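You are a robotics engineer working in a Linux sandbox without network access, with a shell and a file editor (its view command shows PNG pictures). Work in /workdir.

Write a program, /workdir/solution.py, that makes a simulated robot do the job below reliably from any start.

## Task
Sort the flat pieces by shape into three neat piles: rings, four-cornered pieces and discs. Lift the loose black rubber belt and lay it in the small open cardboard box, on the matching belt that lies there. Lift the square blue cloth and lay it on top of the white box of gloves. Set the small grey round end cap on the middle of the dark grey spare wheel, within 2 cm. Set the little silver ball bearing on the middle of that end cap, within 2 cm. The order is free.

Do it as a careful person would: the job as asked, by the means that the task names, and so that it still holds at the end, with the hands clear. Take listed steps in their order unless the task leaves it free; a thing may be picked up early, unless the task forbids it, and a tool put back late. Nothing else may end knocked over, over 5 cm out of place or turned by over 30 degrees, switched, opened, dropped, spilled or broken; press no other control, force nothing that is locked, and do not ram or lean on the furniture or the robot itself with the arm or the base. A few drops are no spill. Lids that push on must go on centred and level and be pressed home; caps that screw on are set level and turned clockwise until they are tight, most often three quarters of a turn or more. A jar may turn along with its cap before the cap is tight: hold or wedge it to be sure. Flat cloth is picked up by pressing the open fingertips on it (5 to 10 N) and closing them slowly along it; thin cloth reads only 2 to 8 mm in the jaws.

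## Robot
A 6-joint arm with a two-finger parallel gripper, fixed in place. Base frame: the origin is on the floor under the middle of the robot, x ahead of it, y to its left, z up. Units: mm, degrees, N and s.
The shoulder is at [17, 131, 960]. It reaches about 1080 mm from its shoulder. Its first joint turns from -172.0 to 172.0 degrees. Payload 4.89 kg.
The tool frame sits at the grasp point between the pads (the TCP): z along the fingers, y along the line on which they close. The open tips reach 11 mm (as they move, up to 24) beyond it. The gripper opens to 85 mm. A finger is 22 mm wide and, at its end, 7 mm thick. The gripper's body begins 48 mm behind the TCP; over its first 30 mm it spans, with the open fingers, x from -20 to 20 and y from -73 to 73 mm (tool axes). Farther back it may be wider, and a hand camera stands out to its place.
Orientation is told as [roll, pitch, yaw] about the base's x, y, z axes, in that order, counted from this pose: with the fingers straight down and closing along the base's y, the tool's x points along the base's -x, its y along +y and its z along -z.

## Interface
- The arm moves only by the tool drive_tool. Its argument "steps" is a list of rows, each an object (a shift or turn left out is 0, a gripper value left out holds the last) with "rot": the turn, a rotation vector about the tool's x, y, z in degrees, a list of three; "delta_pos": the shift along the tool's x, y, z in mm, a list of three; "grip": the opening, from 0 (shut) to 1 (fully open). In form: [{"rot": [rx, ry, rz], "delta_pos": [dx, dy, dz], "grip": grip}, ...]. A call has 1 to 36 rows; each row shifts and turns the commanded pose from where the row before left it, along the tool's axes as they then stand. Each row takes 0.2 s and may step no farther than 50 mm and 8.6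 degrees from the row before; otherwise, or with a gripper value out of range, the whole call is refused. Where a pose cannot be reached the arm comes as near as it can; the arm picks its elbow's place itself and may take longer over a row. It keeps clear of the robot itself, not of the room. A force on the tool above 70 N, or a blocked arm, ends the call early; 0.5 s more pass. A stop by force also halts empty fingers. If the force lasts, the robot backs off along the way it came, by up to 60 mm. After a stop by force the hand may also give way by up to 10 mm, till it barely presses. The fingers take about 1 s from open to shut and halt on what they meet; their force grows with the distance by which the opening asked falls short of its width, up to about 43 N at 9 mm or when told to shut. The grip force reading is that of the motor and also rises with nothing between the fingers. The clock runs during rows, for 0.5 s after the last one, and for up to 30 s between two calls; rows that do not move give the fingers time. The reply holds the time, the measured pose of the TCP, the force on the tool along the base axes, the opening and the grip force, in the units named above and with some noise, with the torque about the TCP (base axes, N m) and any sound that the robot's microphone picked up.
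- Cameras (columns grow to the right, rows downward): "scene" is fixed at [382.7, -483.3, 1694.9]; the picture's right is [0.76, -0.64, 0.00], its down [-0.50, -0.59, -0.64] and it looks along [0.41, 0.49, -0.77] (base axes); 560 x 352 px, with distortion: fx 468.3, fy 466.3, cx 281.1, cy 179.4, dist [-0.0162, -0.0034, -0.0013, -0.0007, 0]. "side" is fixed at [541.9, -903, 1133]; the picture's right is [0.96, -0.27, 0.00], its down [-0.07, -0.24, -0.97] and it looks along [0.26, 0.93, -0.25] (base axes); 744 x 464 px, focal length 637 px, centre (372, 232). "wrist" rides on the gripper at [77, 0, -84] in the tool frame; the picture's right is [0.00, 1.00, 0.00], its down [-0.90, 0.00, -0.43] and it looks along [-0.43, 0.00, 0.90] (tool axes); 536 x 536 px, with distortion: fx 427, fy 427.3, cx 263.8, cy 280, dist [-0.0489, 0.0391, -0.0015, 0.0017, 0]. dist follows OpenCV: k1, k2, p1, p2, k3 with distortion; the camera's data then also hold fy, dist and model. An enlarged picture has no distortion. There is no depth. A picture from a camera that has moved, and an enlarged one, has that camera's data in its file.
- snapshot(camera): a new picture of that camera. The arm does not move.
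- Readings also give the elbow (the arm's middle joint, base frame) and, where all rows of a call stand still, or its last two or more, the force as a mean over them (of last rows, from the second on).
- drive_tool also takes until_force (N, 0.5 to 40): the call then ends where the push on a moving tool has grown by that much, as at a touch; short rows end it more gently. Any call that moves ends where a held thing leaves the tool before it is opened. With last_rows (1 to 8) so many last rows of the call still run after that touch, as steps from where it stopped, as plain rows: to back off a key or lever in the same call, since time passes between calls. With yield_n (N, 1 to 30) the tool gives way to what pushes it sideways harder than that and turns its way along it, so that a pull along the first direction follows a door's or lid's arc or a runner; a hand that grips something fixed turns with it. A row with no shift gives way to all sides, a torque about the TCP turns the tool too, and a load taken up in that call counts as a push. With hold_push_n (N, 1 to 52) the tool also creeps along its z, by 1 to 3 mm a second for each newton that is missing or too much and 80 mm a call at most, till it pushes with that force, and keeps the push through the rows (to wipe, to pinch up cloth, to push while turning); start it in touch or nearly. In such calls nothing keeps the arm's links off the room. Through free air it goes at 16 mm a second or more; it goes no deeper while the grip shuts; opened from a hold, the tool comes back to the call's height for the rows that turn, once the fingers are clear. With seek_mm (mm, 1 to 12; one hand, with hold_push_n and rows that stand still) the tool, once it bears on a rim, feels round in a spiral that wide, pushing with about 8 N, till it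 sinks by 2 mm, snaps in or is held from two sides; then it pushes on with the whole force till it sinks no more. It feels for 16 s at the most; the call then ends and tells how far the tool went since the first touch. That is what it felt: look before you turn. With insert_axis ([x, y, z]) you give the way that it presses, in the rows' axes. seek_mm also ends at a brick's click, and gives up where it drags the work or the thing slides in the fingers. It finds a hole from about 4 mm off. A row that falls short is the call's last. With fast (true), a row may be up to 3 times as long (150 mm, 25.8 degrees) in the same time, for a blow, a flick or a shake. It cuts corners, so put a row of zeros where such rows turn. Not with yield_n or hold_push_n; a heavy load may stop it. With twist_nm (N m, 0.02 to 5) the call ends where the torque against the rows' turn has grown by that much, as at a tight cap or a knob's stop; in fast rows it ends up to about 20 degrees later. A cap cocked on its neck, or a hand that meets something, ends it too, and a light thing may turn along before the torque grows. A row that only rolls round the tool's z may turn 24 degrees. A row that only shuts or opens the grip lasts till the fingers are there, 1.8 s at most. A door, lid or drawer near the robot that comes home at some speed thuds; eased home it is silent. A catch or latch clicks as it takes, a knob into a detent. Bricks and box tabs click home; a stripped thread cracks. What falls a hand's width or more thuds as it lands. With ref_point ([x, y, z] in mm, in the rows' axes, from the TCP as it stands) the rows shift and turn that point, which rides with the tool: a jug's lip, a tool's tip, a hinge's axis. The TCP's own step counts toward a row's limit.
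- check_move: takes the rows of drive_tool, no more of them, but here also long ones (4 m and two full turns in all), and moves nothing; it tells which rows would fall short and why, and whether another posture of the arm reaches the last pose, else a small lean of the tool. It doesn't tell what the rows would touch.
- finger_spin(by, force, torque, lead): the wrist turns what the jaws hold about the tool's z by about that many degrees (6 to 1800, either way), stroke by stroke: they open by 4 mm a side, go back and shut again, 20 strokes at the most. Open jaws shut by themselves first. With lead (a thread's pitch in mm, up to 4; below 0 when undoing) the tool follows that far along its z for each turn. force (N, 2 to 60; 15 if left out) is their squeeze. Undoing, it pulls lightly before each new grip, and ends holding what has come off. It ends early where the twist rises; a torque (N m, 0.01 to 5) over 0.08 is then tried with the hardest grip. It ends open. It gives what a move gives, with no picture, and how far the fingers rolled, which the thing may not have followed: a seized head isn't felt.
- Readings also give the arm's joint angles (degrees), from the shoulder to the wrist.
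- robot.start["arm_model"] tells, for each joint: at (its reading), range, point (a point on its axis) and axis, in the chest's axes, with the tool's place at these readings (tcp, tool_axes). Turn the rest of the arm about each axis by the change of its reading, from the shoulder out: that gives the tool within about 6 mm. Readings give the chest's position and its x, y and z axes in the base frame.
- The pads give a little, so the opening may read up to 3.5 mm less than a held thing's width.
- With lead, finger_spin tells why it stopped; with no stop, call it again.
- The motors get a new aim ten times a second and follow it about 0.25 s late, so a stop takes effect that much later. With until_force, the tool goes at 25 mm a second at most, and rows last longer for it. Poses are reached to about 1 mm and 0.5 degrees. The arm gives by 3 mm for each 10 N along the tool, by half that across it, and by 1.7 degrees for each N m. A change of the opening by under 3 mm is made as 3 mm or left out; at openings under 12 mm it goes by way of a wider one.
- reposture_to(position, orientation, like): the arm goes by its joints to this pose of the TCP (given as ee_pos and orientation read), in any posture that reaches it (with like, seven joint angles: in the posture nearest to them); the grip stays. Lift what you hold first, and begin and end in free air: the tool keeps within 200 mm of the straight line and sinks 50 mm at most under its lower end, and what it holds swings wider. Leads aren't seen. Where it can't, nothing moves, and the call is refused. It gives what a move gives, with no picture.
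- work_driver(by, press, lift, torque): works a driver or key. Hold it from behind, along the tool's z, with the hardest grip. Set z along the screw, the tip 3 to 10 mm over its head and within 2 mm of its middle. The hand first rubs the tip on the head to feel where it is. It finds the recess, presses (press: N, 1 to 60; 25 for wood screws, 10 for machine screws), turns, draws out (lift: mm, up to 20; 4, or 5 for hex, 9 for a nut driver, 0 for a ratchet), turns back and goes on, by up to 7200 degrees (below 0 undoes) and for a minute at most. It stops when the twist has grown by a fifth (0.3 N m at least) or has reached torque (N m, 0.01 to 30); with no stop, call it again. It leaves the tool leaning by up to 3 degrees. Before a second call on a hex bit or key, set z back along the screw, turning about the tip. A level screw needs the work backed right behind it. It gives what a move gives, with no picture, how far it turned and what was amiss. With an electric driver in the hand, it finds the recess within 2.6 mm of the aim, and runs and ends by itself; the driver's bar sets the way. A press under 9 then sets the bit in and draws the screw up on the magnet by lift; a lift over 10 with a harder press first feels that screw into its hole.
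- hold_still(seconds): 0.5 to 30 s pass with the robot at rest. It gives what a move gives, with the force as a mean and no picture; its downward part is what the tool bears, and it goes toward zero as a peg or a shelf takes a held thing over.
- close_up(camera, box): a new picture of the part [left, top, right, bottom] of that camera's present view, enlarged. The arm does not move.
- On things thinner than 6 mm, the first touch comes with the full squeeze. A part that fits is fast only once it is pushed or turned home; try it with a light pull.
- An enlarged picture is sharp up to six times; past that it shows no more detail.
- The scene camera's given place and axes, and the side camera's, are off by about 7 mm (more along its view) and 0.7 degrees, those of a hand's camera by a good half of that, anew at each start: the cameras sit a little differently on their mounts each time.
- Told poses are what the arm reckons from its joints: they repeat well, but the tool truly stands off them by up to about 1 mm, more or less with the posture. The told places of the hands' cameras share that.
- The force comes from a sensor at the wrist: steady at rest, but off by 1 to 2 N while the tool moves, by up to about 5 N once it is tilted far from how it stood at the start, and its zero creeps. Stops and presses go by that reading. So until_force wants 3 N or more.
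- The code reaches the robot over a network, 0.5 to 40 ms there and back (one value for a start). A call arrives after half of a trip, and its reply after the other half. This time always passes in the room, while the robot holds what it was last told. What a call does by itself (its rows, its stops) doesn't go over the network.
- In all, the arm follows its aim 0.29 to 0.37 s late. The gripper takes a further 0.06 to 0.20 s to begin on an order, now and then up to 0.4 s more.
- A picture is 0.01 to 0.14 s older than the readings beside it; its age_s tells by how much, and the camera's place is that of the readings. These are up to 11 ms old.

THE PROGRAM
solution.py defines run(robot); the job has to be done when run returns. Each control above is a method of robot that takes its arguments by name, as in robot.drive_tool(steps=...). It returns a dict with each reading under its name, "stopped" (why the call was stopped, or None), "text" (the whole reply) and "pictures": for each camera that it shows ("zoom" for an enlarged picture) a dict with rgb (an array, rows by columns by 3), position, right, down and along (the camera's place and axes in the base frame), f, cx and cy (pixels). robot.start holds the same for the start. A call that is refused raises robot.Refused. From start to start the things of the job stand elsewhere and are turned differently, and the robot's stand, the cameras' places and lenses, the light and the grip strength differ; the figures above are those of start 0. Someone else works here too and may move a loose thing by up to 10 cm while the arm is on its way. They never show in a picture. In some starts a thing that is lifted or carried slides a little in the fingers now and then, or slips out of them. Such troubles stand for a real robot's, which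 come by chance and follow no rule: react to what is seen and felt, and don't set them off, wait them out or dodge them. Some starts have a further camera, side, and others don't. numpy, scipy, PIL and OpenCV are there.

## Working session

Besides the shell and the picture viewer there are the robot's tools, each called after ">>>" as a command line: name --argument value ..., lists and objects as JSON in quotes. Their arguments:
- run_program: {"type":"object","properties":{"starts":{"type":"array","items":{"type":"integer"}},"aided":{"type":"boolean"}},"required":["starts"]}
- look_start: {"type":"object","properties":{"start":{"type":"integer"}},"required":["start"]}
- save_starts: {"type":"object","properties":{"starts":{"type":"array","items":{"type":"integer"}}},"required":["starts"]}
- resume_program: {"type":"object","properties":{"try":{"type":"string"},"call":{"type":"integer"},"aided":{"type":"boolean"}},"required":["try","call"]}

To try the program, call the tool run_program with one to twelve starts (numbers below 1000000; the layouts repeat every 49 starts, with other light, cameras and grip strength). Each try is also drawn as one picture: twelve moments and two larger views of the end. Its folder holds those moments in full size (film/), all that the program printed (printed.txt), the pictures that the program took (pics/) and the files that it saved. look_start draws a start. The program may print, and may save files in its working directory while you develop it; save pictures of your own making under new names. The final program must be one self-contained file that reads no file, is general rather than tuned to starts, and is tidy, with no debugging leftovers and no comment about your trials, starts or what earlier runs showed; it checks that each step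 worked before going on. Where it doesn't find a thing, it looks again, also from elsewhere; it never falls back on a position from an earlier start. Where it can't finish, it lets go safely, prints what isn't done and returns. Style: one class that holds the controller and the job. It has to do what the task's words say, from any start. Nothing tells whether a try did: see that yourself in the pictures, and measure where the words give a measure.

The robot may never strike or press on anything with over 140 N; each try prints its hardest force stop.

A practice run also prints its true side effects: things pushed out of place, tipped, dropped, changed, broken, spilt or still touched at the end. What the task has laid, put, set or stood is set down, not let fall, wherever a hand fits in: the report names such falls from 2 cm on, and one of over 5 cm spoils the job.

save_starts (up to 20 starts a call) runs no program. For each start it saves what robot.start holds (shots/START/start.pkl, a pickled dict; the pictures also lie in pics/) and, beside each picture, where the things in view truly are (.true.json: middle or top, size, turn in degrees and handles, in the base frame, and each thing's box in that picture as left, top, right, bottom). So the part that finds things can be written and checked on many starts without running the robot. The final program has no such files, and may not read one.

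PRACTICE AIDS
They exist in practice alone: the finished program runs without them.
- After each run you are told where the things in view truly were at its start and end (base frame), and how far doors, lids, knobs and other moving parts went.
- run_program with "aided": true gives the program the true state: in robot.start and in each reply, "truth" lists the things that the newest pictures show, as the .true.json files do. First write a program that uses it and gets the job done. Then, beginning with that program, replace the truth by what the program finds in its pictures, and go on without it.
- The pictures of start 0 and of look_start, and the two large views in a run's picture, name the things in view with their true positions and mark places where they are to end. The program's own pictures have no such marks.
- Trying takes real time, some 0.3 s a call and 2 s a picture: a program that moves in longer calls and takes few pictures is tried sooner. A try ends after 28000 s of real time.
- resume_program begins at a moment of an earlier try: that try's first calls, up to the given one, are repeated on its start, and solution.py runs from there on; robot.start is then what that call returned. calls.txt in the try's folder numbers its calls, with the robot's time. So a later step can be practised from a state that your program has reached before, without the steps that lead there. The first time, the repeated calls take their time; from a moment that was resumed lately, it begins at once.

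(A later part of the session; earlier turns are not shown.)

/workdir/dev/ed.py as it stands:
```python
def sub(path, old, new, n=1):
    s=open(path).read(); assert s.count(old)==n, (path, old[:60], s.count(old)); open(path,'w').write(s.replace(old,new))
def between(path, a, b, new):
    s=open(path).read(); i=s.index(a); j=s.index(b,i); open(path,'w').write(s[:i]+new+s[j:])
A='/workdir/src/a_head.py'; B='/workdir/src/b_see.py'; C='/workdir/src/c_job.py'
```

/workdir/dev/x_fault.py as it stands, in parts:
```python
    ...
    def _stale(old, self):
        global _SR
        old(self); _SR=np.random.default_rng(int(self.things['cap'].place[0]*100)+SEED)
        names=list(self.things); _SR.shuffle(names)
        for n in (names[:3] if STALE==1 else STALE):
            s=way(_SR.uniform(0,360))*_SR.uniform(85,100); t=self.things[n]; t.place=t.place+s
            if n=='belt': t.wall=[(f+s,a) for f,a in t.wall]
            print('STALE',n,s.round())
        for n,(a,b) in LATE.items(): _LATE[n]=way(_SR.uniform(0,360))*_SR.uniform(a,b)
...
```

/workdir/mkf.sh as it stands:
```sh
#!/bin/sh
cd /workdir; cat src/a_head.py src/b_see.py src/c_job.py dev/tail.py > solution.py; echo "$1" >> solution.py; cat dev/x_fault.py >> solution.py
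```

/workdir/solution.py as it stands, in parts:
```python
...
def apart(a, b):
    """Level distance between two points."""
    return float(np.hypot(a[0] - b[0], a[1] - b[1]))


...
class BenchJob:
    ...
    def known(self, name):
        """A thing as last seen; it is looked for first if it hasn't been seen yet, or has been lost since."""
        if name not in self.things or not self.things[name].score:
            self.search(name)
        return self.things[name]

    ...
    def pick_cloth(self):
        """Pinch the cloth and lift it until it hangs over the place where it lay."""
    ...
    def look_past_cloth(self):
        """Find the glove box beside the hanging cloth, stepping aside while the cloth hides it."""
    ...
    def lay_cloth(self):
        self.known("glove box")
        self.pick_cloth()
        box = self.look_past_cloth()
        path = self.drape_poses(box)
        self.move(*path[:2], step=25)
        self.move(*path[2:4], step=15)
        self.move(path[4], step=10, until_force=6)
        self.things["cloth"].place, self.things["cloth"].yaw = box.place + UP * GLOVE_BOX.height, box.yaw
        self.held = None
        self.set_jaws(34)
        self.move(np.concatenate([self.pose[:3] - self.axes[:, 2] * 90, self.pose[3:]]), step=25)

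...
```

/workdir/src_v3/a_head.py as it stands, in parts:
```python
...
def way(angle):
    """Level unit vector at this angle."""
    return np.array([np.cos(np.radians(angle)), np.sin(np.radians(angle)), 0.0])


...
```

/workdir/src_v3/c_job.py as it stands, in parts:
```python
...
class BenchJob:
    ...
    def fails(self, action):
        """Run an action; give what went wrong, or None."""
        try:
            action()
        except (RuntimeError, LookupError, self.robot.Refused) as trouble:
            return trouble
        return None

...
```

```bash
cd /workdir; python - <<'EOF'
exec(open('/workdir/dev/ed.py').read())
sub('/workdir/dev/x_fault.py',"            s=way(_SR.uniform(0,360))*_SR.uniform(85,100); t=self.things[n]","            s=way(_SR.choice(SDIR) if globals().get('SDIR') else _SR.uniform(0,360))*_SR.uniform(85,100); t=self.things[n]")
sub(C,"except (RuntimeError, LookupError, self.robot.Refused) as trouble:","except (RuntimeError, LookupError, ValueError, self.robot.Refused) as trouble:")
EOF
./mkf.sh "SEED=1; WHICH=[]; ONLY='cloth'; STALE=['glove box']; LATE={}; SDIR=[0,-20,20,-45,170,200]"
```

```text
(no output)
```

>>> run_program --starts '[79,80,81,82,84,86]' --aided true

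```text
start 79: the program ran to its end; ended at 108 s after 51 calls; force stops 0; side effects: none; picture: runs/038_start79/film.png
truly, at the start (base frame, mm): roll end cap middle [581.0, 172.0, 788.0], turned 78.0 degrees; spare wheel middle [711.0, 182.0, 791.0], turned 157.0 degrees; ball bearing middle [664.0, 27.0, 783.0], turned -30.0 degrees; new belt middle [825.0, 400.0, 786.0]; belt box middle [541.0, 546.0, 796.0], turned 176.0 degrees; microfibre cloth middle [632.0, -202.0, 783.0], its own corners [[512.0, -90.0, 783.0], [519.0, -314.0, 784.0], [745.0, -309.0, 783.0], [738.0, -85.0, 784.0]], 100% lying open; box of nitrile gloves middle [906.0, -132.0, 813.0], turned -87.0 degrees; belt box lid middle [532.0, 428.0, 845.0], turned to 150.0 degrees (shut 0.0, open 150.0); boxed belt middle [541.0, 546.0, 790.0]
truly, at the end (base frame, mm): roll end cap middle [581.0, 172.0, 788.0], turned 78.0 degrees; spare wheel middle [711.0, 182.0, 791.0], turned 157.0 degrees; ball bearing middle [664.0, 27.0, 783.0], turned -30.0 degrees; new belt middle [825.0, 400.0, 786.0]; belt box middle [541.0, 546.0, 796.0], turned 176.0 degrees; microfibre cloth middle [903.0, -133.0, 851.0], its own corners [[928.0, -100.0, 849.0], [804.0, -75.0, 804.0], [799.0, -170.0, 825.0], [931.0, -162.0, 849.0]], 57% lying open; box of nitrile gloves middle [906.0, -132.0, 813.0], turned -87.0 degrees; drill clutch ring middle [952.0, -356.0, 978.0], turned to 60.0 degrees (shut 0.0, open 120.0); drill chuck middle [981.0, -342.0, 978.0], turned to 0.0 degrees (shut 0.0, open 360.0); yellow direction slider middle [909.0, -376.0, 951.0], slid to 0.0 (shut -5.0, open 5.0); drill trigger middle [923.0, -369.0, 934.0], slid to -0.0 (shut 0.0, open 8.0); brown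 cordless drill middle [886.0, -386.0, 916.0], turned 25.0 degrees; sole plate screw middle [1012.0, -6.0, 828.0], turned -90.0 degrees; brown-band battery middle [905.0, -377.0, 811.0], turned 25.0 degrees; black pen torch middle [1086.0, -200.0, 791.0], turned -90.0 degrees; worn bristle barrel middle [1036.0, 141.0, 820.0], turned to -0.0 degrees (shut 0.0, open 360.0)
truly, parts that move: belt box lid turns from 0 (shut) to 150 (open) degrees: 150 at the start, 150 to 150 on the way, 150 at the end; yellow direction slider slides from -5 (shut) to 5 (open) mm: 0 at the start, 0 to 0 on the way, 0 at the end; drill trigger slides from 0 (shut) to 8 (open) mm: -0 at the start, -0 to -0 on the way, -0 at the end; drill clutch ring turns from 0 (shut) to 120 (open) degrees: 60 at the start, 60 to 60 on the way, 60 at the end; worn bristle barrel turns from 0 (shut) to 360 (open) degrees: -0 at the start, -0 to -0 on the way, -0 at the end; white height cam turns from 0 (shut) to 180 (open) degrees: 0 at the start, 0 to 0 on the way, 0 at the end; drill chuck turns from 0 (shut) to 360 (open) degrees: 0 at the start, 0 to 0 on the way, 0 at the end; east vacuum wheel turns from 0 (shut) to 360 (open) degrees: 0 at the start, 0 to 0 on the way, 0 at the end
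STALE glove box [-91. -33.   0.]
108s 14 pictures

start 80: the program ran to its end; ended at 150 s after 66 calls; force stops 0; side effects: none; picture: runs/038_start80/film.png
truly, at the start (base frame, mm): roll end cap middle [752.0, -19.0, 788.0], turned -62.0 degrees; spare wheel middle [943.0, 119.0, 791.0], turned 85.0 degrees; ball bearing middle [737.0, 83.0, 783.0], turned -104.0 degrees; new belt middle [925.0, 350.0, 786.0]; belt box middle [815.0, 498.0, 796.0], turned -179.0 degrees; microfibre cloth middle [732.0, -252.0, 783.0], its own corners [[612.0, -140.0, 783.0], [618.0, -364.0, 784.0], [845.0, -359.0, 783.0], [838.0, -135.0, 784.0]], 100% lying open; box of nitrile gloves middle [991.0, -271.0, 813.0], turned -8.0 degrees
truly, at the end (base frame, mm): roll end cap middle [752.0, -19.0, 788.0], turned -62.0 degrees; spare wheel middle [943.0, 119.0, 791.0], turned 85.0 degrees; ball bearing middle [737.0, 83.0, 783.0], turned -104.0 degrees; new belt middle [925.0, 350.0, 786.0]; belt box middle [815.0, 498.0, 796.0], turned -179.0 degrees; microfibre cloth middle [986.0, -255.0, 847.0], its own corners [[878.0, -326.0, 848.0], [1100.0, -353.0, 848.0], [979.0, -324.0, 849.0], [899.0, -179.0, 783.0]], 60% lying open; box of nitrile gloves middle [991.0, -271.0, 813.0], turned -8.0 degrees; drill clutch ring middle [1052.0, -406.0, 978.0], turned to 60.0 degrees (shut 0.0, open 120.0); yellow direction slider middle [1009.0, -426.0, 951.0], slid to 0.0 (shut -5.0, open 5.0); drill chuck middle [1081.0, -393.0, 978.0], turned to 0.0 degrees (shut 0.0, open 360.0); brown cordless drill middle [986.0, -437.0, 916.0], turned 25.0 degrees; drill trigger middle [1023.0, -420.0, 934.0], slid to -0.0 (shut 0.0, open 8.0); brown-band battery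 middle [1005.0, -428.0, 811.0], turned 25.0 degrees; sole plate screw middle [1112.0, -56.0, 828.0], turned -90.0 degrees; sole plate screw middle [1170.0, -47.0, 852.0], turned -90.0 degrees; black pen torch middle [1186.0, -250.0, 791.0], turned -90.0 degrees
truly, parts that move: belt box lid turns from 0 (shut) to 150 (open) degrees: 150 at the start, 150 to 150 on the way, 150 at the end; worn bristle barrel turns from 0 (shut) to 360 (open) degrees: -0 at the start, -0 to -0 on the way, -0 at the end; yellow direction slider slides from -5 (shut) to 5 (open) mm: 0 at the start, 0 to 0 on the way, 0 at the end; drill trigger slides from 0 (shut) to 8 (open) mm: -0 at the start, -0 to -0 on the way, -0 at the end; drill clutch ring turns from 0 (shut) to 120 (open) degrees: 60 at the start, 60 to 60 on the way, 60 at the end; drill chuck turns from 0 (shut) to 360 (open) degrees: 0 at the start, 0 to 0 on the way, 0 at the end; east vacuum wheel turns from 0 (shut) to 360 (open) degrees: 0 at the start, 0 to 0 on the way, 0 at the end; work lamp head turns from 0 (shut) to 50 (open) degrees: -0 at the start, -0 to -0 on the way, -0 at the end
STALE glove box [-87.  15.   0.]
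102s check_cloth: RuntimeError("the cloth doesn't lie on the middle of the glove box")
150s 16 pictures

start 81: the program ran to its end; ended at 102 s after 45 calls; force stops 0; side effects: none; picture: runs/038_start81/film.png
truly, at the start (base frame, mm): roll end cap middle [655.0, 111.0, 788.0], turned -172.0 degrees; spare wheel middle [881.0, 281.0, 791.0], turned -179.0 degrees; ball bearing middle [791.0, 232.0, 783.0], turned 99.0 degrees; new belt middle [925.0, 400.0, 786.0]; belt box middle [860.0, 566.0, 796.0], turned -118.0 degrees; microfibre cloth middle [732.0, -202.0, 783.0], its own corners [[612.0, -90.0, 783.0], [619.0, -314.0, 784.0], [845.0, -309.0, 783.0], [838.0, -85.0, 784.0]], 100% lying open; box of nitrile gloves middle [925.0, -112.0, 813.0], turned 89.0 degrees
truly, at the end (base frame, mm): roll end cap middle [655.0, 111.0, 788.0], turned -172.0 degrees; spare wheel middle [881.0, 281.0, 791.0], turned -179.0 degrees; ball bearing middle [791.0, 232.0, 783.0], turned 99.0 degrees; new belt middle [925.0, 400.0, 786.0]; belt box middle [860.0, 566.0, 796.0], turned -118.0 degrees; microfibre cloth middle [925.0, -105.0, 850.0], its own corners [[953.0, -89.0, 849.0], [845.0, -42.0, 798.0], [815.0, -120.0, 843.0], [975.0, -100.0, 849.0]], 51% lying open; box of nitrile gloves middle [925.0, -112.0, 813.0], turned 89.0 degrees; drill clutch ring middle [1052.0, -356.0, 978.0], turned to 60.0 degrees (shut 0.0, open 120.0); drill chuck middle [1081.0, -342.0, 978.0], turned to 0.0 degrees (shut 0.0, open 360.0); brown cordless drill middle [986.0, -386.0, 916.0], turned 25.0 degrees; drill trigger middle [1023.0, -369.0, 934.0], slid to -0.0 (shut 0.0, open 8.0); sole plate screw middle [1112.0, -6.0, 828.0], turned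 -90.0 degrees; sole plate screw middle [1170.0, 3.0, 852.0], turned -90.0 degrees; brown-band battery middle [1005.0, -377.0, 811.0], turned 25.0 degrees
truly, parts that move: belt box lid turns from 0 (shut) to 150 (open) degrees: 150 at the start, 150 to 150 on the way, 150 at the end; worn bristle barrel turns from 0 (shut) to 360 (open) degrees: -0 at the start, -0 to -0 on the way, -0 at the end; drill trigger slides from 0 (shut) to 8 (open) mm: -0 at the start, -0 to -0 on the way, -0 at the end; drill clutch ring turns from 0 (shut) to 120 (open) degrees: 60 at the start, 60 to 60 on the way, 60 at the end; drill chuck turns from 0 (shut) to 360 (open) degrees: 0 at the start, 0 to 0 on the way, 0 at the end; yellow direction slider slides from -5 (shut) to 5 (open) mm: 0 at the start, 0 to 0 on the way, 0 at the end
STALE glove box [86.  0.  0.]
102s 12 pictures

start 82: the program ran to its end; ended at 143 s after 66 calls; force stops 0; side effects: none; picture: runs/038_start82/film.png
truly, at the start (base frame, mm): roll end cap middle [622.0, 331.0, 788.0], turned 179.0 degrees; spare wheel middle [947.0, 148.0, 791.0], turned -47.0 degrees; ball bearing middle [601.0, 283.0, 783.0], turned 170.0 degrees; new belt middle [875.0, 450.0, 786.0]; belt box middle [681.0, 705.0, 796.0], turned -153.0 degrees; microfibre cloth middle [682.0, -152.0, 783.0], its own corners [[562.0, -40.0, 783.0], [569.0, -264.0, 784.0], [795.0, -259.0, 783.0], [788.0, -35.0, 784.0]], 100% lying open; box of nitrile gloves middle [912.0, -163.0, 813.0], turned 0.0 degrees
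truly, at the end (base frame, mm): roll end cap middle [622.0, 331.0, 788.0], turned 179.0 degrees; spare wheel middle [947.0, 148.0, 791.0], turned -47.0 degrees; ball bearing middle [601.0, 283.0, 783.0], turned 170.0 degrees; new belt middle [875.0, 450.0, 786.0]; belt box middle [681.0, 705.0, 796.0], turned -153.0 degrees; microfibre cloth middle [907.0, -158.0, 856.0], its own corners [[935.0, -139.0, 849.0], [966.0, -83.0, 817.0], [804.0, -177.0, 849.0], [795.0, -221.0, 849.0]], 50% lying open; box of nitrile gloves middle [912.0, -163.0, 813.0], turned 0.0 degrees; drill clutch ring middle [1002.0, -306.0, 978.0], turned to 60.0 degrees (shut 0.0, open 120.0); yellow direction slider middle [959.0, -326.0, 951.0], slid to 0.0 (shut -5.0, open 5.0); drill chuck middle [1031.0, -293.0, 978.0], turned to 0.0 degrees (shut 0.0, open 360.0); brown cordless drill middle [936.0, -337.0, 916.0], turned 25.0 degrees; drill trigger middle [973.0, -320.0, 934.0], slid to -0.0 (shut 0.0, open 8.0); brown-band battery middle [955.0, -328.0, 811.0], turned 25.0 degrees; sole plate screw middle [1062.0, 44.0, 828.0], turned -90.0 degrees; sole plate screw middle [1120.0, 53.0, 852.0], turned -90.0 degrees; black pen torch middle [1136.0, -150.0, 791.0], turned -90.0 degrees
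truly, parts that move: belt box lid turns from 0 (shut) to 150 (open) degrees: 150 at the start, 150 to 150 on the way, 150 at the end; worn bristle barrel turns from 0 (shut) to 360 (open) degrees: -0 at the start, -0 to -0 on the way, -0 at the end; white height cam turns from 0 (shut) to 180 (open) degrees: 0 at the start, 0 to 0 on the way, 0 at the end; yellow direction slider slides from -5 (shut) to 5 (open) mm: 0 at the start, 0 to 0 on the way, 0 at the end; drill trigger slides from 0 (shut) to 8 (open) mm: -0 at the start, -0 to -0 on the way, -0 at the end; drill clutch ring turns from 0 (shut) to 120 (open) degrees: 60 at the start, 60 to 60 on the way, 60 at the end; drill chuck turns from 0 (shut) to 360 (open) degrees: 0 at the start, 0 to 0 on the way, 0 at the end; east vacuum wheel turns from 0 (shut) to 360 (open) degrees: 0 at the start, 0 to 0 on the way, 0 at the end
STALE glove box [-88.  15.   0.]
99s check_cloth: RuntimeError("the cloth doesn't lie on the middle of the glove box")
143s 16 pictures

start 84: the program ran to its end; ended at 102 s after 45 calls; force stops 0; side effects: none; picture: runs/038_start84/film.png
truly, at the start (base frame, mm): roll end cap middle [666.0, 338.0, 788.0], turned 56.0 degrees; spare wheel middle [853.0, 188.0, 791.0], turned -118.0 degrees; ball bearing middle [676.0, 276.0, 783.0], turned 149.0 degrees; new belt middle [925.0, 450.0, 786.0]; belt box middle [686.0, 643.0, 796.0], turned -93.0 degrees; microfibre cloth middle [732.0, -152.0, 783.0], its own corners [[612.0, -40.0, 783.0], [619.0, -264.0, 784.0], [845.0, -259.0, 783.0], [838.0, -35.0, 784.0]], 100% lying open; box of nitrile gloves middle [980.0, -113.0, 813.0], turned 155.0 degrees
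truly, at the end (base frame, mm): roll end cap middle [666.0, 338.0, 788.0], turned 56.0 degrees; spare wheel middle [853.0, 188.0, 791.0], turned -118.0 degrees; ball bearing middle [676.0, 276.0, 783.0], turned 149.0 degrees; new belt middle [925.0, 450.0, 786.0]; belt box middle [686.0, 643.0, 796.0], turned -93.0 degrees; microfibre cloth middle [978.0, -110.0, 855.0], its own corners [[1012.0, -108.0, 849.0], [901.0, -4.0, 850.0], [883.0, -51.0, 852.0], [985.0, -153.0, 849.0]], 57% lying open; box of nitrile gloves middle [980.0, -113.0, 813.0], turned 155.0 degrees; drill clutch ring middle [1052.0, -306.0, 978.0], turned to 60.0 degrees (shut 0.0, open 120.0); yellow direction slider middle [1009.0, -326.0, 951.0], slid to 0.0 (shut -5.0, open 5.0); drill chuck middle [1081.0, -293.0, 978.0], turned to 0.0 degrees (shut 0.0, open 360.0); brown cordless drill middle [986.0, -337.0, 916.0], turned 25.0 degrees; drill trigger middle [1023.0, -320.0, 934.0], slid to -0.0 (shut 0.0, open 8.0); sole plate screw middle [1112.0, 44.0, 828.0], turned -90.0 degrees; brown-band battery middle [1005.0, -328.0, 811.0], turned 25.0 degrees; black pen torch middle [1186.0, -150.0, 791.0], turned -90.0 degrees
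truly, parts that move: belt box lid turns from 0 (shut) to 150 (open) degrees: 150 at the start, 150 to 150 on the way, 150 at the end; worn bristle barrel turns from 0 (shut) to 360 (open) degrees: -0 at the start, -0 to -0 on the way, -0 at the end; drill trigger slides from 0 (shut) to 8 (open) mm: -0 at the start, -0 to -0 on the way, -0 at the end; drill clutch ring turns from 0 (shut) to 120 (open) degrees: 60 at the start, 60 to 60 on the way, 60 at the end; drill chuck turns from 0 (shut) to 360 (open) degrees: 0 at the start, 0 to 0 on the way, 0 at the end; yellow direction slider slides from -5 (shut) to 5 (open) mm: 0 at the start, 0 to 0 on the way, 0 at the end; east vacuum wheel turns from 0 (shut) to 360 (open) degrees: 0 at the start, 0 to 0 on the way, 0 at the end
STALE glove box [ 69. -69.   0.]
102s 12 pictures

start 86: the program ran to its end; ended at 101 s after 45 calls; force stops 0; side effects: none; picture: runs/038_start86/film.png
truly, at the start (base frame, mm): roll end cap middle [676.0, 261.0, 788.0], turned 119.0 degrees; spare wheel middle [903.0, 221.0, 791.0], turned 14.0 degrees; ball bearing middle [754.0, 27.0, 783.0], turned 8.0 degrees; new belt middle [825.0, 400.0, 786.0]; belt box middle [722.0, 600.0, 796.0], turned 144.0 degrees; microfibre cloth middle [632.0, -202.0, 783.0], its own corners [[512.0, -90.0, 783.0], [519.0, -314.0, 784.0], [745.0, -309.0, 783.0], [738.0, -85.0, 784.0]], 100% lying open; box of nitrile gloves middle [881.0, -108.0, 813.0], turned 110.0 degrees; belt box lid middle [653.0, 504.0, 845.0], turned to 150.0 degrees (shut 0.0, open 150.0)
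truly, at the end (base frame, mm): roll end cap middle [676.0, 261.0, 788.0], turned 119.0 degrees; spare wheel middle [903.0, 221.0, 791.0], turned 14.0 degrees; ball bearing middle [754.0, 27.0, 783.0], turned 8.0 degrees; new belt middle [825.0, 400.0, 786.0]; belt box middle [722.0, 600.0, 796.0], turned 144.0 degrees; microfibre cloth middle [880.0, -107.0, 851.0], its own corners [[894.0, -69.0, 849.0], [779.0, -101.0, 803.0], [802.0, -132.0, 812.0], [920.0, -119.0, 848.0]], 51% lying open; box of nitrile gloves middle [881.0, -108.0, 813.0], turned 110.0 degrees; drill clutch ring middle [952.0, -356.0, 978.0], turned to 60.0 degrees (shut 0.0, open 120.0); drill chuck middle [981.0, -342.0, 978.0], turned to 0.0 degrees (shut 0.0, open 360.0); drill trigger middle [923.0, -369.0, 934.0], slid to -0.0 (shut 0.0, open 8.0); brown cordless drill middle [886.0, -386.0, 916.0], turned 25.0 degrees; sole plate screw middle [1012.0, -6.0, 828.0], turned -90.0 degrees; sole plate screw middle [1070.0, 3.0, 852.0], turned -90.0 degrees; brown-band battery middle [905.0, -377.0, 811.0], turned 25.0 degrees; black pen torch middle [1086.0, -200.0, 791.0], turned -90.0 degrees; worn bristle barrel middle [1036.0, 141.0, 820.0], turned to -0.0 degrees (shut 0.0, open 360.0)
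truly, parts that move: belt box lid turns from 0 (shut) to 150 (open) degrees: 150 at the start, 150 to 150 on the way, 150 at the end; drill trigger slides from 0 (shut) to 8 (open) mm: -0 at the start, -0 to -0 on the way, -0 at the end; drill clutch ring turns from 0 (shut) to 120 (open) degrees: 60 at the start, 60 to 60 on the way, 60 at the end; yellow direction slider slides from -5 (shut) to 5 (open) mm: 0 at the start, 0 to 0 on the way, 0 at the end; worn bristle barrel turns from 0 (shut) to 360 (open) degrees: -0 at the start, -0 to -0 on the way, -0 at the end; white height cam turns from 0 (shut) to 180 (open) degrees: 0 at the start, 0 to 0 on the way, 0 at the end; drill chuck turns from 0 (shut) to 360 (open) degrees: 0 at the start, 0 to 0 on the way, 0 at the end; east vacuum wheel turns from 0 (shut) to 360 (open) degrees: 0 at the start, 0 to 0 on the way, 0 at the end
STALE glove box [-84.  15.   0.]
101s 12 pictures
```

```bash
cd /workdir; grep -n "sight glove\|picture\|>>\|!!" runs/038_start80/trace.txt | tail -22; grep -n "sight glove" runs/038_start82/trace.txt runs/038_start79/trace.txt; python dev/rp.py 038_start80:9,10,11,12,13,14,15 038_start82:9,10,11,12,13,14,15
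```

```text
6:     7.5 picture #2
8:    10.2 picture #3
10:    12.9 picture #4
12:    19.1 picture #5
14:    23.3 picture #6
16:    27.5 picture #7
18:>> lay_cloth
20:    60.0 picture #8
27:    84.0 picture #9
28:         sight glove box [962.1, -265.5, 778.9] yaw 170 score 0.57
34:>> check_cloth
36:   102.2 picture #10
37:!! check_cloth RuntimeError("the cloth doesn't lie on the middle of the glove box")
38:>> lay_cloth
40:   104.2 picture #11
43:   106.2 picture #12
50:   130.8 picture #13
51:         sight glove box [988.8, -269.7, 778.9] yaw 172 score 0.75
57:>> check_cloth
59:   148.2 picture #14
60:>> check_cloth
62:   150.0 picture #15
runs/038_start82/trace.txt:28:         sight glove box [885.8, -162.2, 779.1] yaw 0 score 0.57
runs/038_start82/trace.txt:51:         sight glove box [909.8, -162.3, 779.1] yaw 0 score 0.80
runs/038_start79/trace.txt:28:         sight glove box [869.4, -131.1, 779.8] yaw 90 score 0.37
runs/038_start79/trace.txt:31:         sight glove box [813.2, -165.9, 779.8] yaw 0 score 0.00
runs/038_start79/trace.txt:34:         sight glove box [904.7, -131.0, 779.8] yaw 94 score 0.52
```

View /workdir/v/m1.png

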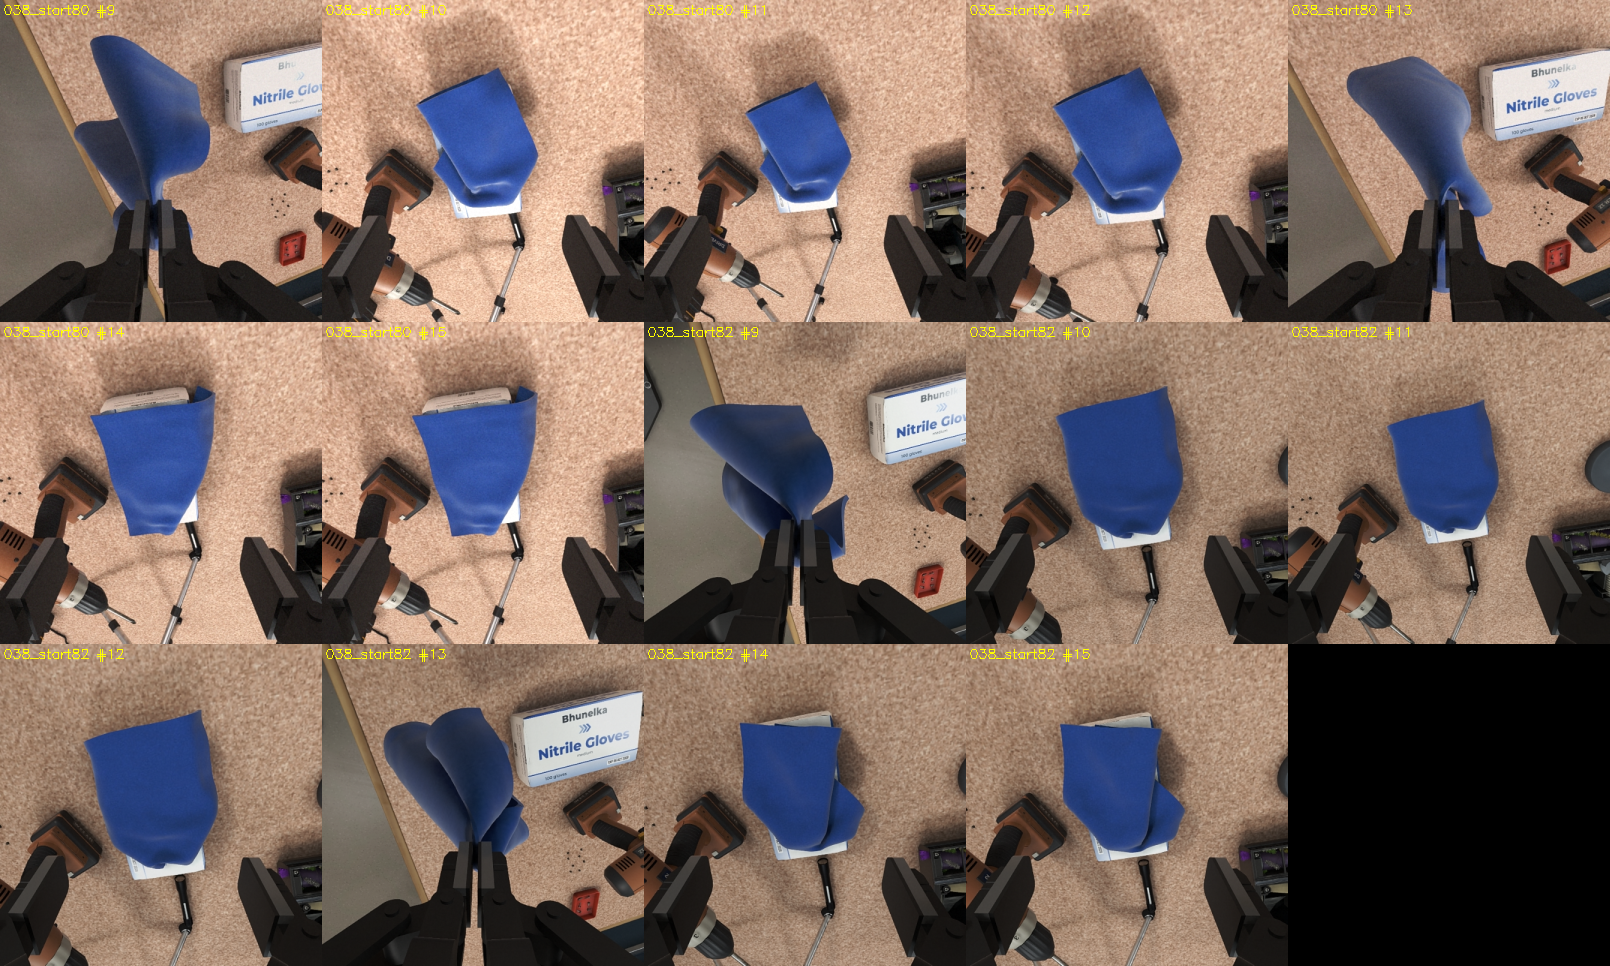

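```bash
cd /workdir; python - <<'EOF'
exec(open('/workdir/dev/ed.py').read())
sub(C,'''        self.known("glove box")
        self.pick_cloth()
        box = self.look_past_cloth()
''','''        before = self.known("glove box")
        self.pick_cloth()
        box = self.look_past_cloth()
        if apart(box.place, before.place) > 15:
            box = self.look_past_cloth()
''')
EOF
./mkf.sh "SEED=1; WHICH=[]; ONLY='cloth'; STALE=['glove box']; LATE={}; SDIR=[170,185,200]"; grep -n "" solution.py | awk -F: 'length($0)>125{print}' | head -30
```

```text
209:    found = [(picture, *sift.detectAndCompute(cv2.cvtColor(picture["rgb"], cv2.COLOR_RGB2GRAY), None)) for picture in pictures]
398:    spoke = np.cross(normal, np.sum(left ** 2, 1)[:, None] * right - np.sum(right ** 2, 1)[:, None] * left) / (2 * size ** 2)
435:    box = max((peak(rim, filled * outline_match(rim, rectangle(BELT_BOX.side - 1, BELT_BOX.side - 1, yaw)), near, within, yaw)
439:        light, cool, seen = layers_at(view, lid_points(SimpleNamespace(place=box.place, yaw=yaw), np.linspace(0.1, 0.9, 12)))
462:    return max((peak(plan, inside * outline_match(plan, rectangle(GLOVE_BOX.length, GLOVE_BOX.width, yaw)), near, within, yaw)
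483:    return SimpleNamespace(place=at_height(points.mean(axis=0), near[2]), yaw=cv2.minAreaRect(np.float32(points[:, :2]))[2],
787:                    {"radius": 620, "height": 130, "turn": -70, "lean": 12}, {"radius": 760, "height": 130, "lean": -10}):
875:            grasp = self.hand_at(thing.place + PAD_HALF * (inward * np.cos(tilt) + UP * np.sin(tilt)) - inward * 2, yaw, lean)
985:        return self.easiest([self.hand_at(foot + lift, angle + 90 * hand, lean) for foot, angle in wall], opening, ["belt"])
1001:        return next((shift for shift in shifts if np.all(lid_of(self.things["belt box"], low + shift)[0] > 4)), np.zeros(3))
1014:            belt = self.home_in("belt", lambda seen: raised(self.belt_grasp(seen, *style_for(seen))[0], 85), OPENINGS["belt"])
1039:        if "belt" not in self.handled or not self.things["belt"].score or apart(self.things["belt"].place, box.place) > 20:
1180:        _say(f'  {self._t:6.1f} drive {len(rows)} {o or ""} ->', self.pose.round(1).tolist(), 'w', self.width, 'F', r['wrist_force'], (r.get('stopped') or '')[:150], r.get('sound') or r.get('sounds') or '')
1185:    _LOG.append(dict(pic={k: v for k, v in p.items() if k != 'rgb'}, fingers=f, t=self._t, truth=r.get('truth'), held=self.held and self.held.name, pose=self.pose.copy()))
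1194:    _say('pick_out', {n: (self.things[n].place.round().tolist(), round(float(self.things[n].yaw)), round(self.things[n].score, 2)) for n in f}, 'missing', [n for n in names if n not in f])
1205:for _n, _f in dict(note=_note, drive=_drive, picture=_picture, sight=_sight, pick_out=_pick_out, fails=_fails, search=_search).items(): _wrap(_n, _f)
1268:            s=way(_SR.choice(SDIR) if globals().get('SDIR') else _SR.uniform(0,360))*_SR.uniform(85,100); t=self.things[n]; t.place=t.place+s
```

>>> run_program --starts '[80,82]' --aided true

```text
start 80: the program ran to its end; ended at 103 s after 48 calls; force stops 0; side effects: none; picture: runs/039_start80/film.png
truly, at the start (base frame, mm): roll end cap middle [752.0, -19.0, 788.0], turned -62.0 degrees; spare wheel middle [943.0, 119.0, 791.0], turned 85.0 degrees; ball bearing middle [737.0, 83.0, 783.0], turned -104.0 degrees; new belt middle [925.0, 350.0, 786.0]; belt box middle [815.0, 498.0, 796.0], turned -179.0 degrees; microfibre cloth middle [732.0, -252.0, 783.0], its own corners [[612.0, -140.0, 783.0], [618.0, -364.0, 784.0], [845.0, -359.0, 783.0], [838.0, -135.0, 784.0]], 100% lying open; box of nitrile gloves middle [991.0, -271.0, 813.0], turned -8.0 degrees
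truly, at the end (base frame, mm): roll end cap middle [752.0, -19.0, 788.0], turned -62.0 degrees; spare wheel middle [943.0, 119.0, 791.0], turned 85.0 degrees; ball bearing middle [737.0, 83.0, 783.0], turned -104.0 degrees; new belt middle [925.0, 350.0, 786.0]; belt box middle [815.0, 498.0, 796.0], turned -179.0 degrees; microfibre cloth middle [990.0, -273.0, 854.0], its own corners [[1020.0, -260.0, 849.0], [882.0, -198.0, 851.0], [874.0, -271.0, 851.0], [1019.0, -300.0, 849.0]], 59% lying open; box of nitrile gloves middle [991.0, -271.0, 813.0], turned -8.0 degrees; drill clutch ring middle [1052.0, -406.0, 978.0], turned to 60.0 degrees (shut 0.0, open 120.0); yellow direction slider middle [1009.0, -426.0, 951.0], slid to 0.0 (shut -5.0, open 5.0); drill chuck middle [1081.0, -393.0, 978.0], turned to 0.0 degrees (shut 0.0, open 360.0); brown cordless drill middle [986.0, -437.0, 916.0], turned 25.0 degrees; drill trigger middle [1023.0, -420.0, 934.0], slid to -0.0 (shut 0.0, open 8.0); brown-band battery middle [1005.0, -428.0, 811.0], turned 25.0 degrees; sole plate screw middle [1112.0, -56.0, 828.0], turned -90.0 degrees; sole plate screw middle [1170.0, -47.0, 852.0], turned -90.0 degrees; black pen torch middle [1186.0, -250.0, 791.0], turned -90.0 degrees
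truly, parts that move: belt box lid turns from 0 (shut) to 150 (open) degrees: 150 at the start, 150 to 150 on the way, 150 at the end; worn bristle barrel turns from 0 (shut) to 360 (open) degrees: -0 at the start, -0 to -0 on the way, -0 at the end; yellow direction slider slides from -5 (shut) to 5 (open) mm: 0 at the start, 0 to 0 on the way, 0 at the end; drill trigger slides from 0 (shut) to 8 (open) mm: -0 at the start, -0 to -0 on the way, -0 at the end; drill clutch ring turns from 0 (shut) to 120 (open) degrees: 60 at the start, 60 to 60 on the way, 60 at the end; drill chuck turns from 0 (shut) to 360 (open) degrees: 0 at the start, 0 to 0 on the way, 0 at the end; east vacuum wheel turns from 0 (shut) to 360 (open) degrees: 0 at the start, 0 to 0 on the way, 0 at the end
STALE glove box [-89.  -8.   0.]
103s 13 pictures

start 82: the program ran to its end; ended at 102 s after 48 calls; force stops 0; side effects: none; picture: runs/039_start82/film.png
truly, at the start (base frame, mm): roll end cap middle [622.0, 331.0, 788.0], turned 179.0 degrees; spare wheel middle [947.0, 148.0, 791.0], turned -47.0 degrees; ball bearing middle [601.0, 283.0, 783.0], turned 170.0 degrees; new belt middle [875.0, 450.0, 786.0]; belt box middle [681.0, 705.0, 796.0], turned -153.0 degrees; microfibre cloth middle [682.0, -152.0, 783.0], its own corners [[562.0, -40.0, 783.0], [569.0, -264.0, 784.0], [795.0, -259.0, 783.0], [788.0, -35.0, 784.0]], 100% lying open; box of nitrile gloves middle [912.0, -163.0, 813.0], turned 0.0 degrees
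truly, at the end (base frame, mm): roll end cap middle [622.0, 331.0, 788.0], turned 179.0 degrees; spare wheel middle [947.0, 148.0, 791.0], turned -47.0 degrees; ball bearing middle [601.0, 283.0, 783.0], turned 170.0 degrees; new belt middle [875.0, 450.0, 786.0]; belt box middle [681.0, 705.0, 796.0], turned -153.0 degrees; microfibre cloth middle [910.0, -152.0, 852.0], its own corners [[960.0, -152.0, 849.0], [812.0, -92.0, 808.0], [791.0, -180.0, 857.0], [947.0, -149.0, 849.0]], 56% lying open; box of nitrile gloves middle [912.0, -163.0, 813.0], turned 0.0 degrees; drill clutch ring middle [1002.0, -306.0, 978.0], turned to 60.0 degrees (shut 0.0, open 120.0); yellow direction slider middle [959.0, -326.0, 951.0], slid to 0.0 (shut -5.0, open 5.0); drill chuck middle [1031.0, -293.0, 978.0], turned to 0.0 degrees (shut 0.0, open 360.0); brown cordless drill middle [936.0, -337.0, 916.0], turned 25.0 degrees; drill trigger middle [973.0, -320.0, 934.0], slid to -0.0 (shut 0.0, open 8.0); brown-band battery middle [955.0, -328.0, 811.0], turned 25.0 degrees; sole plate screw middle [1062.0, 44.0, 828.0], turned -90.0 degrees; sole plate screw middle [1120.0, 53.0, 852.0], turned -90.0 degrees; black pen torch middle [1136.0, -150.0, 791.0], turned -90.0 degrees
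truly, parts that move: belt box lid turns from 0 (shut) to 150 (open) degrees: 150 at the start, 150 to 150 on the way, 150 at the end; worn bristle barrel turns from 0 (shut) to 360 (open) degrees: -0 at the start, -0 to -0 on the way, -0 at the end; white height cam turns from 0 (shut) to 180 (open) degrees: 0 at the start, 0 to 0 on the way, 0 at the end; yellow direction slider slides from -5 (shut) to 5 (open) mm: 0 at the start, 0 to 0 on the way, 0 at the end; drill trigger slides from 0 (shut) to 8 (open) mm: -0 at the start, -0 to -0 on the way, -0 at the end; drill clutch ring turns from 0 (shut) to 120 (open) degrees: 60 at the start, 60 to 60 on the way, 60 at the end; drill chuck turns from 0 (shut) to 360 (open) degrees: 0 at the start, 0 to 0 on the way, 0 at the end; east vacuum wheel turns from 0 (shut) to 360 (open) degrees: 0 at the start, 0 to 0 on the way, 0 at the end
STALE glove box [-89. -32.   0.]
102s 13 pictures
```

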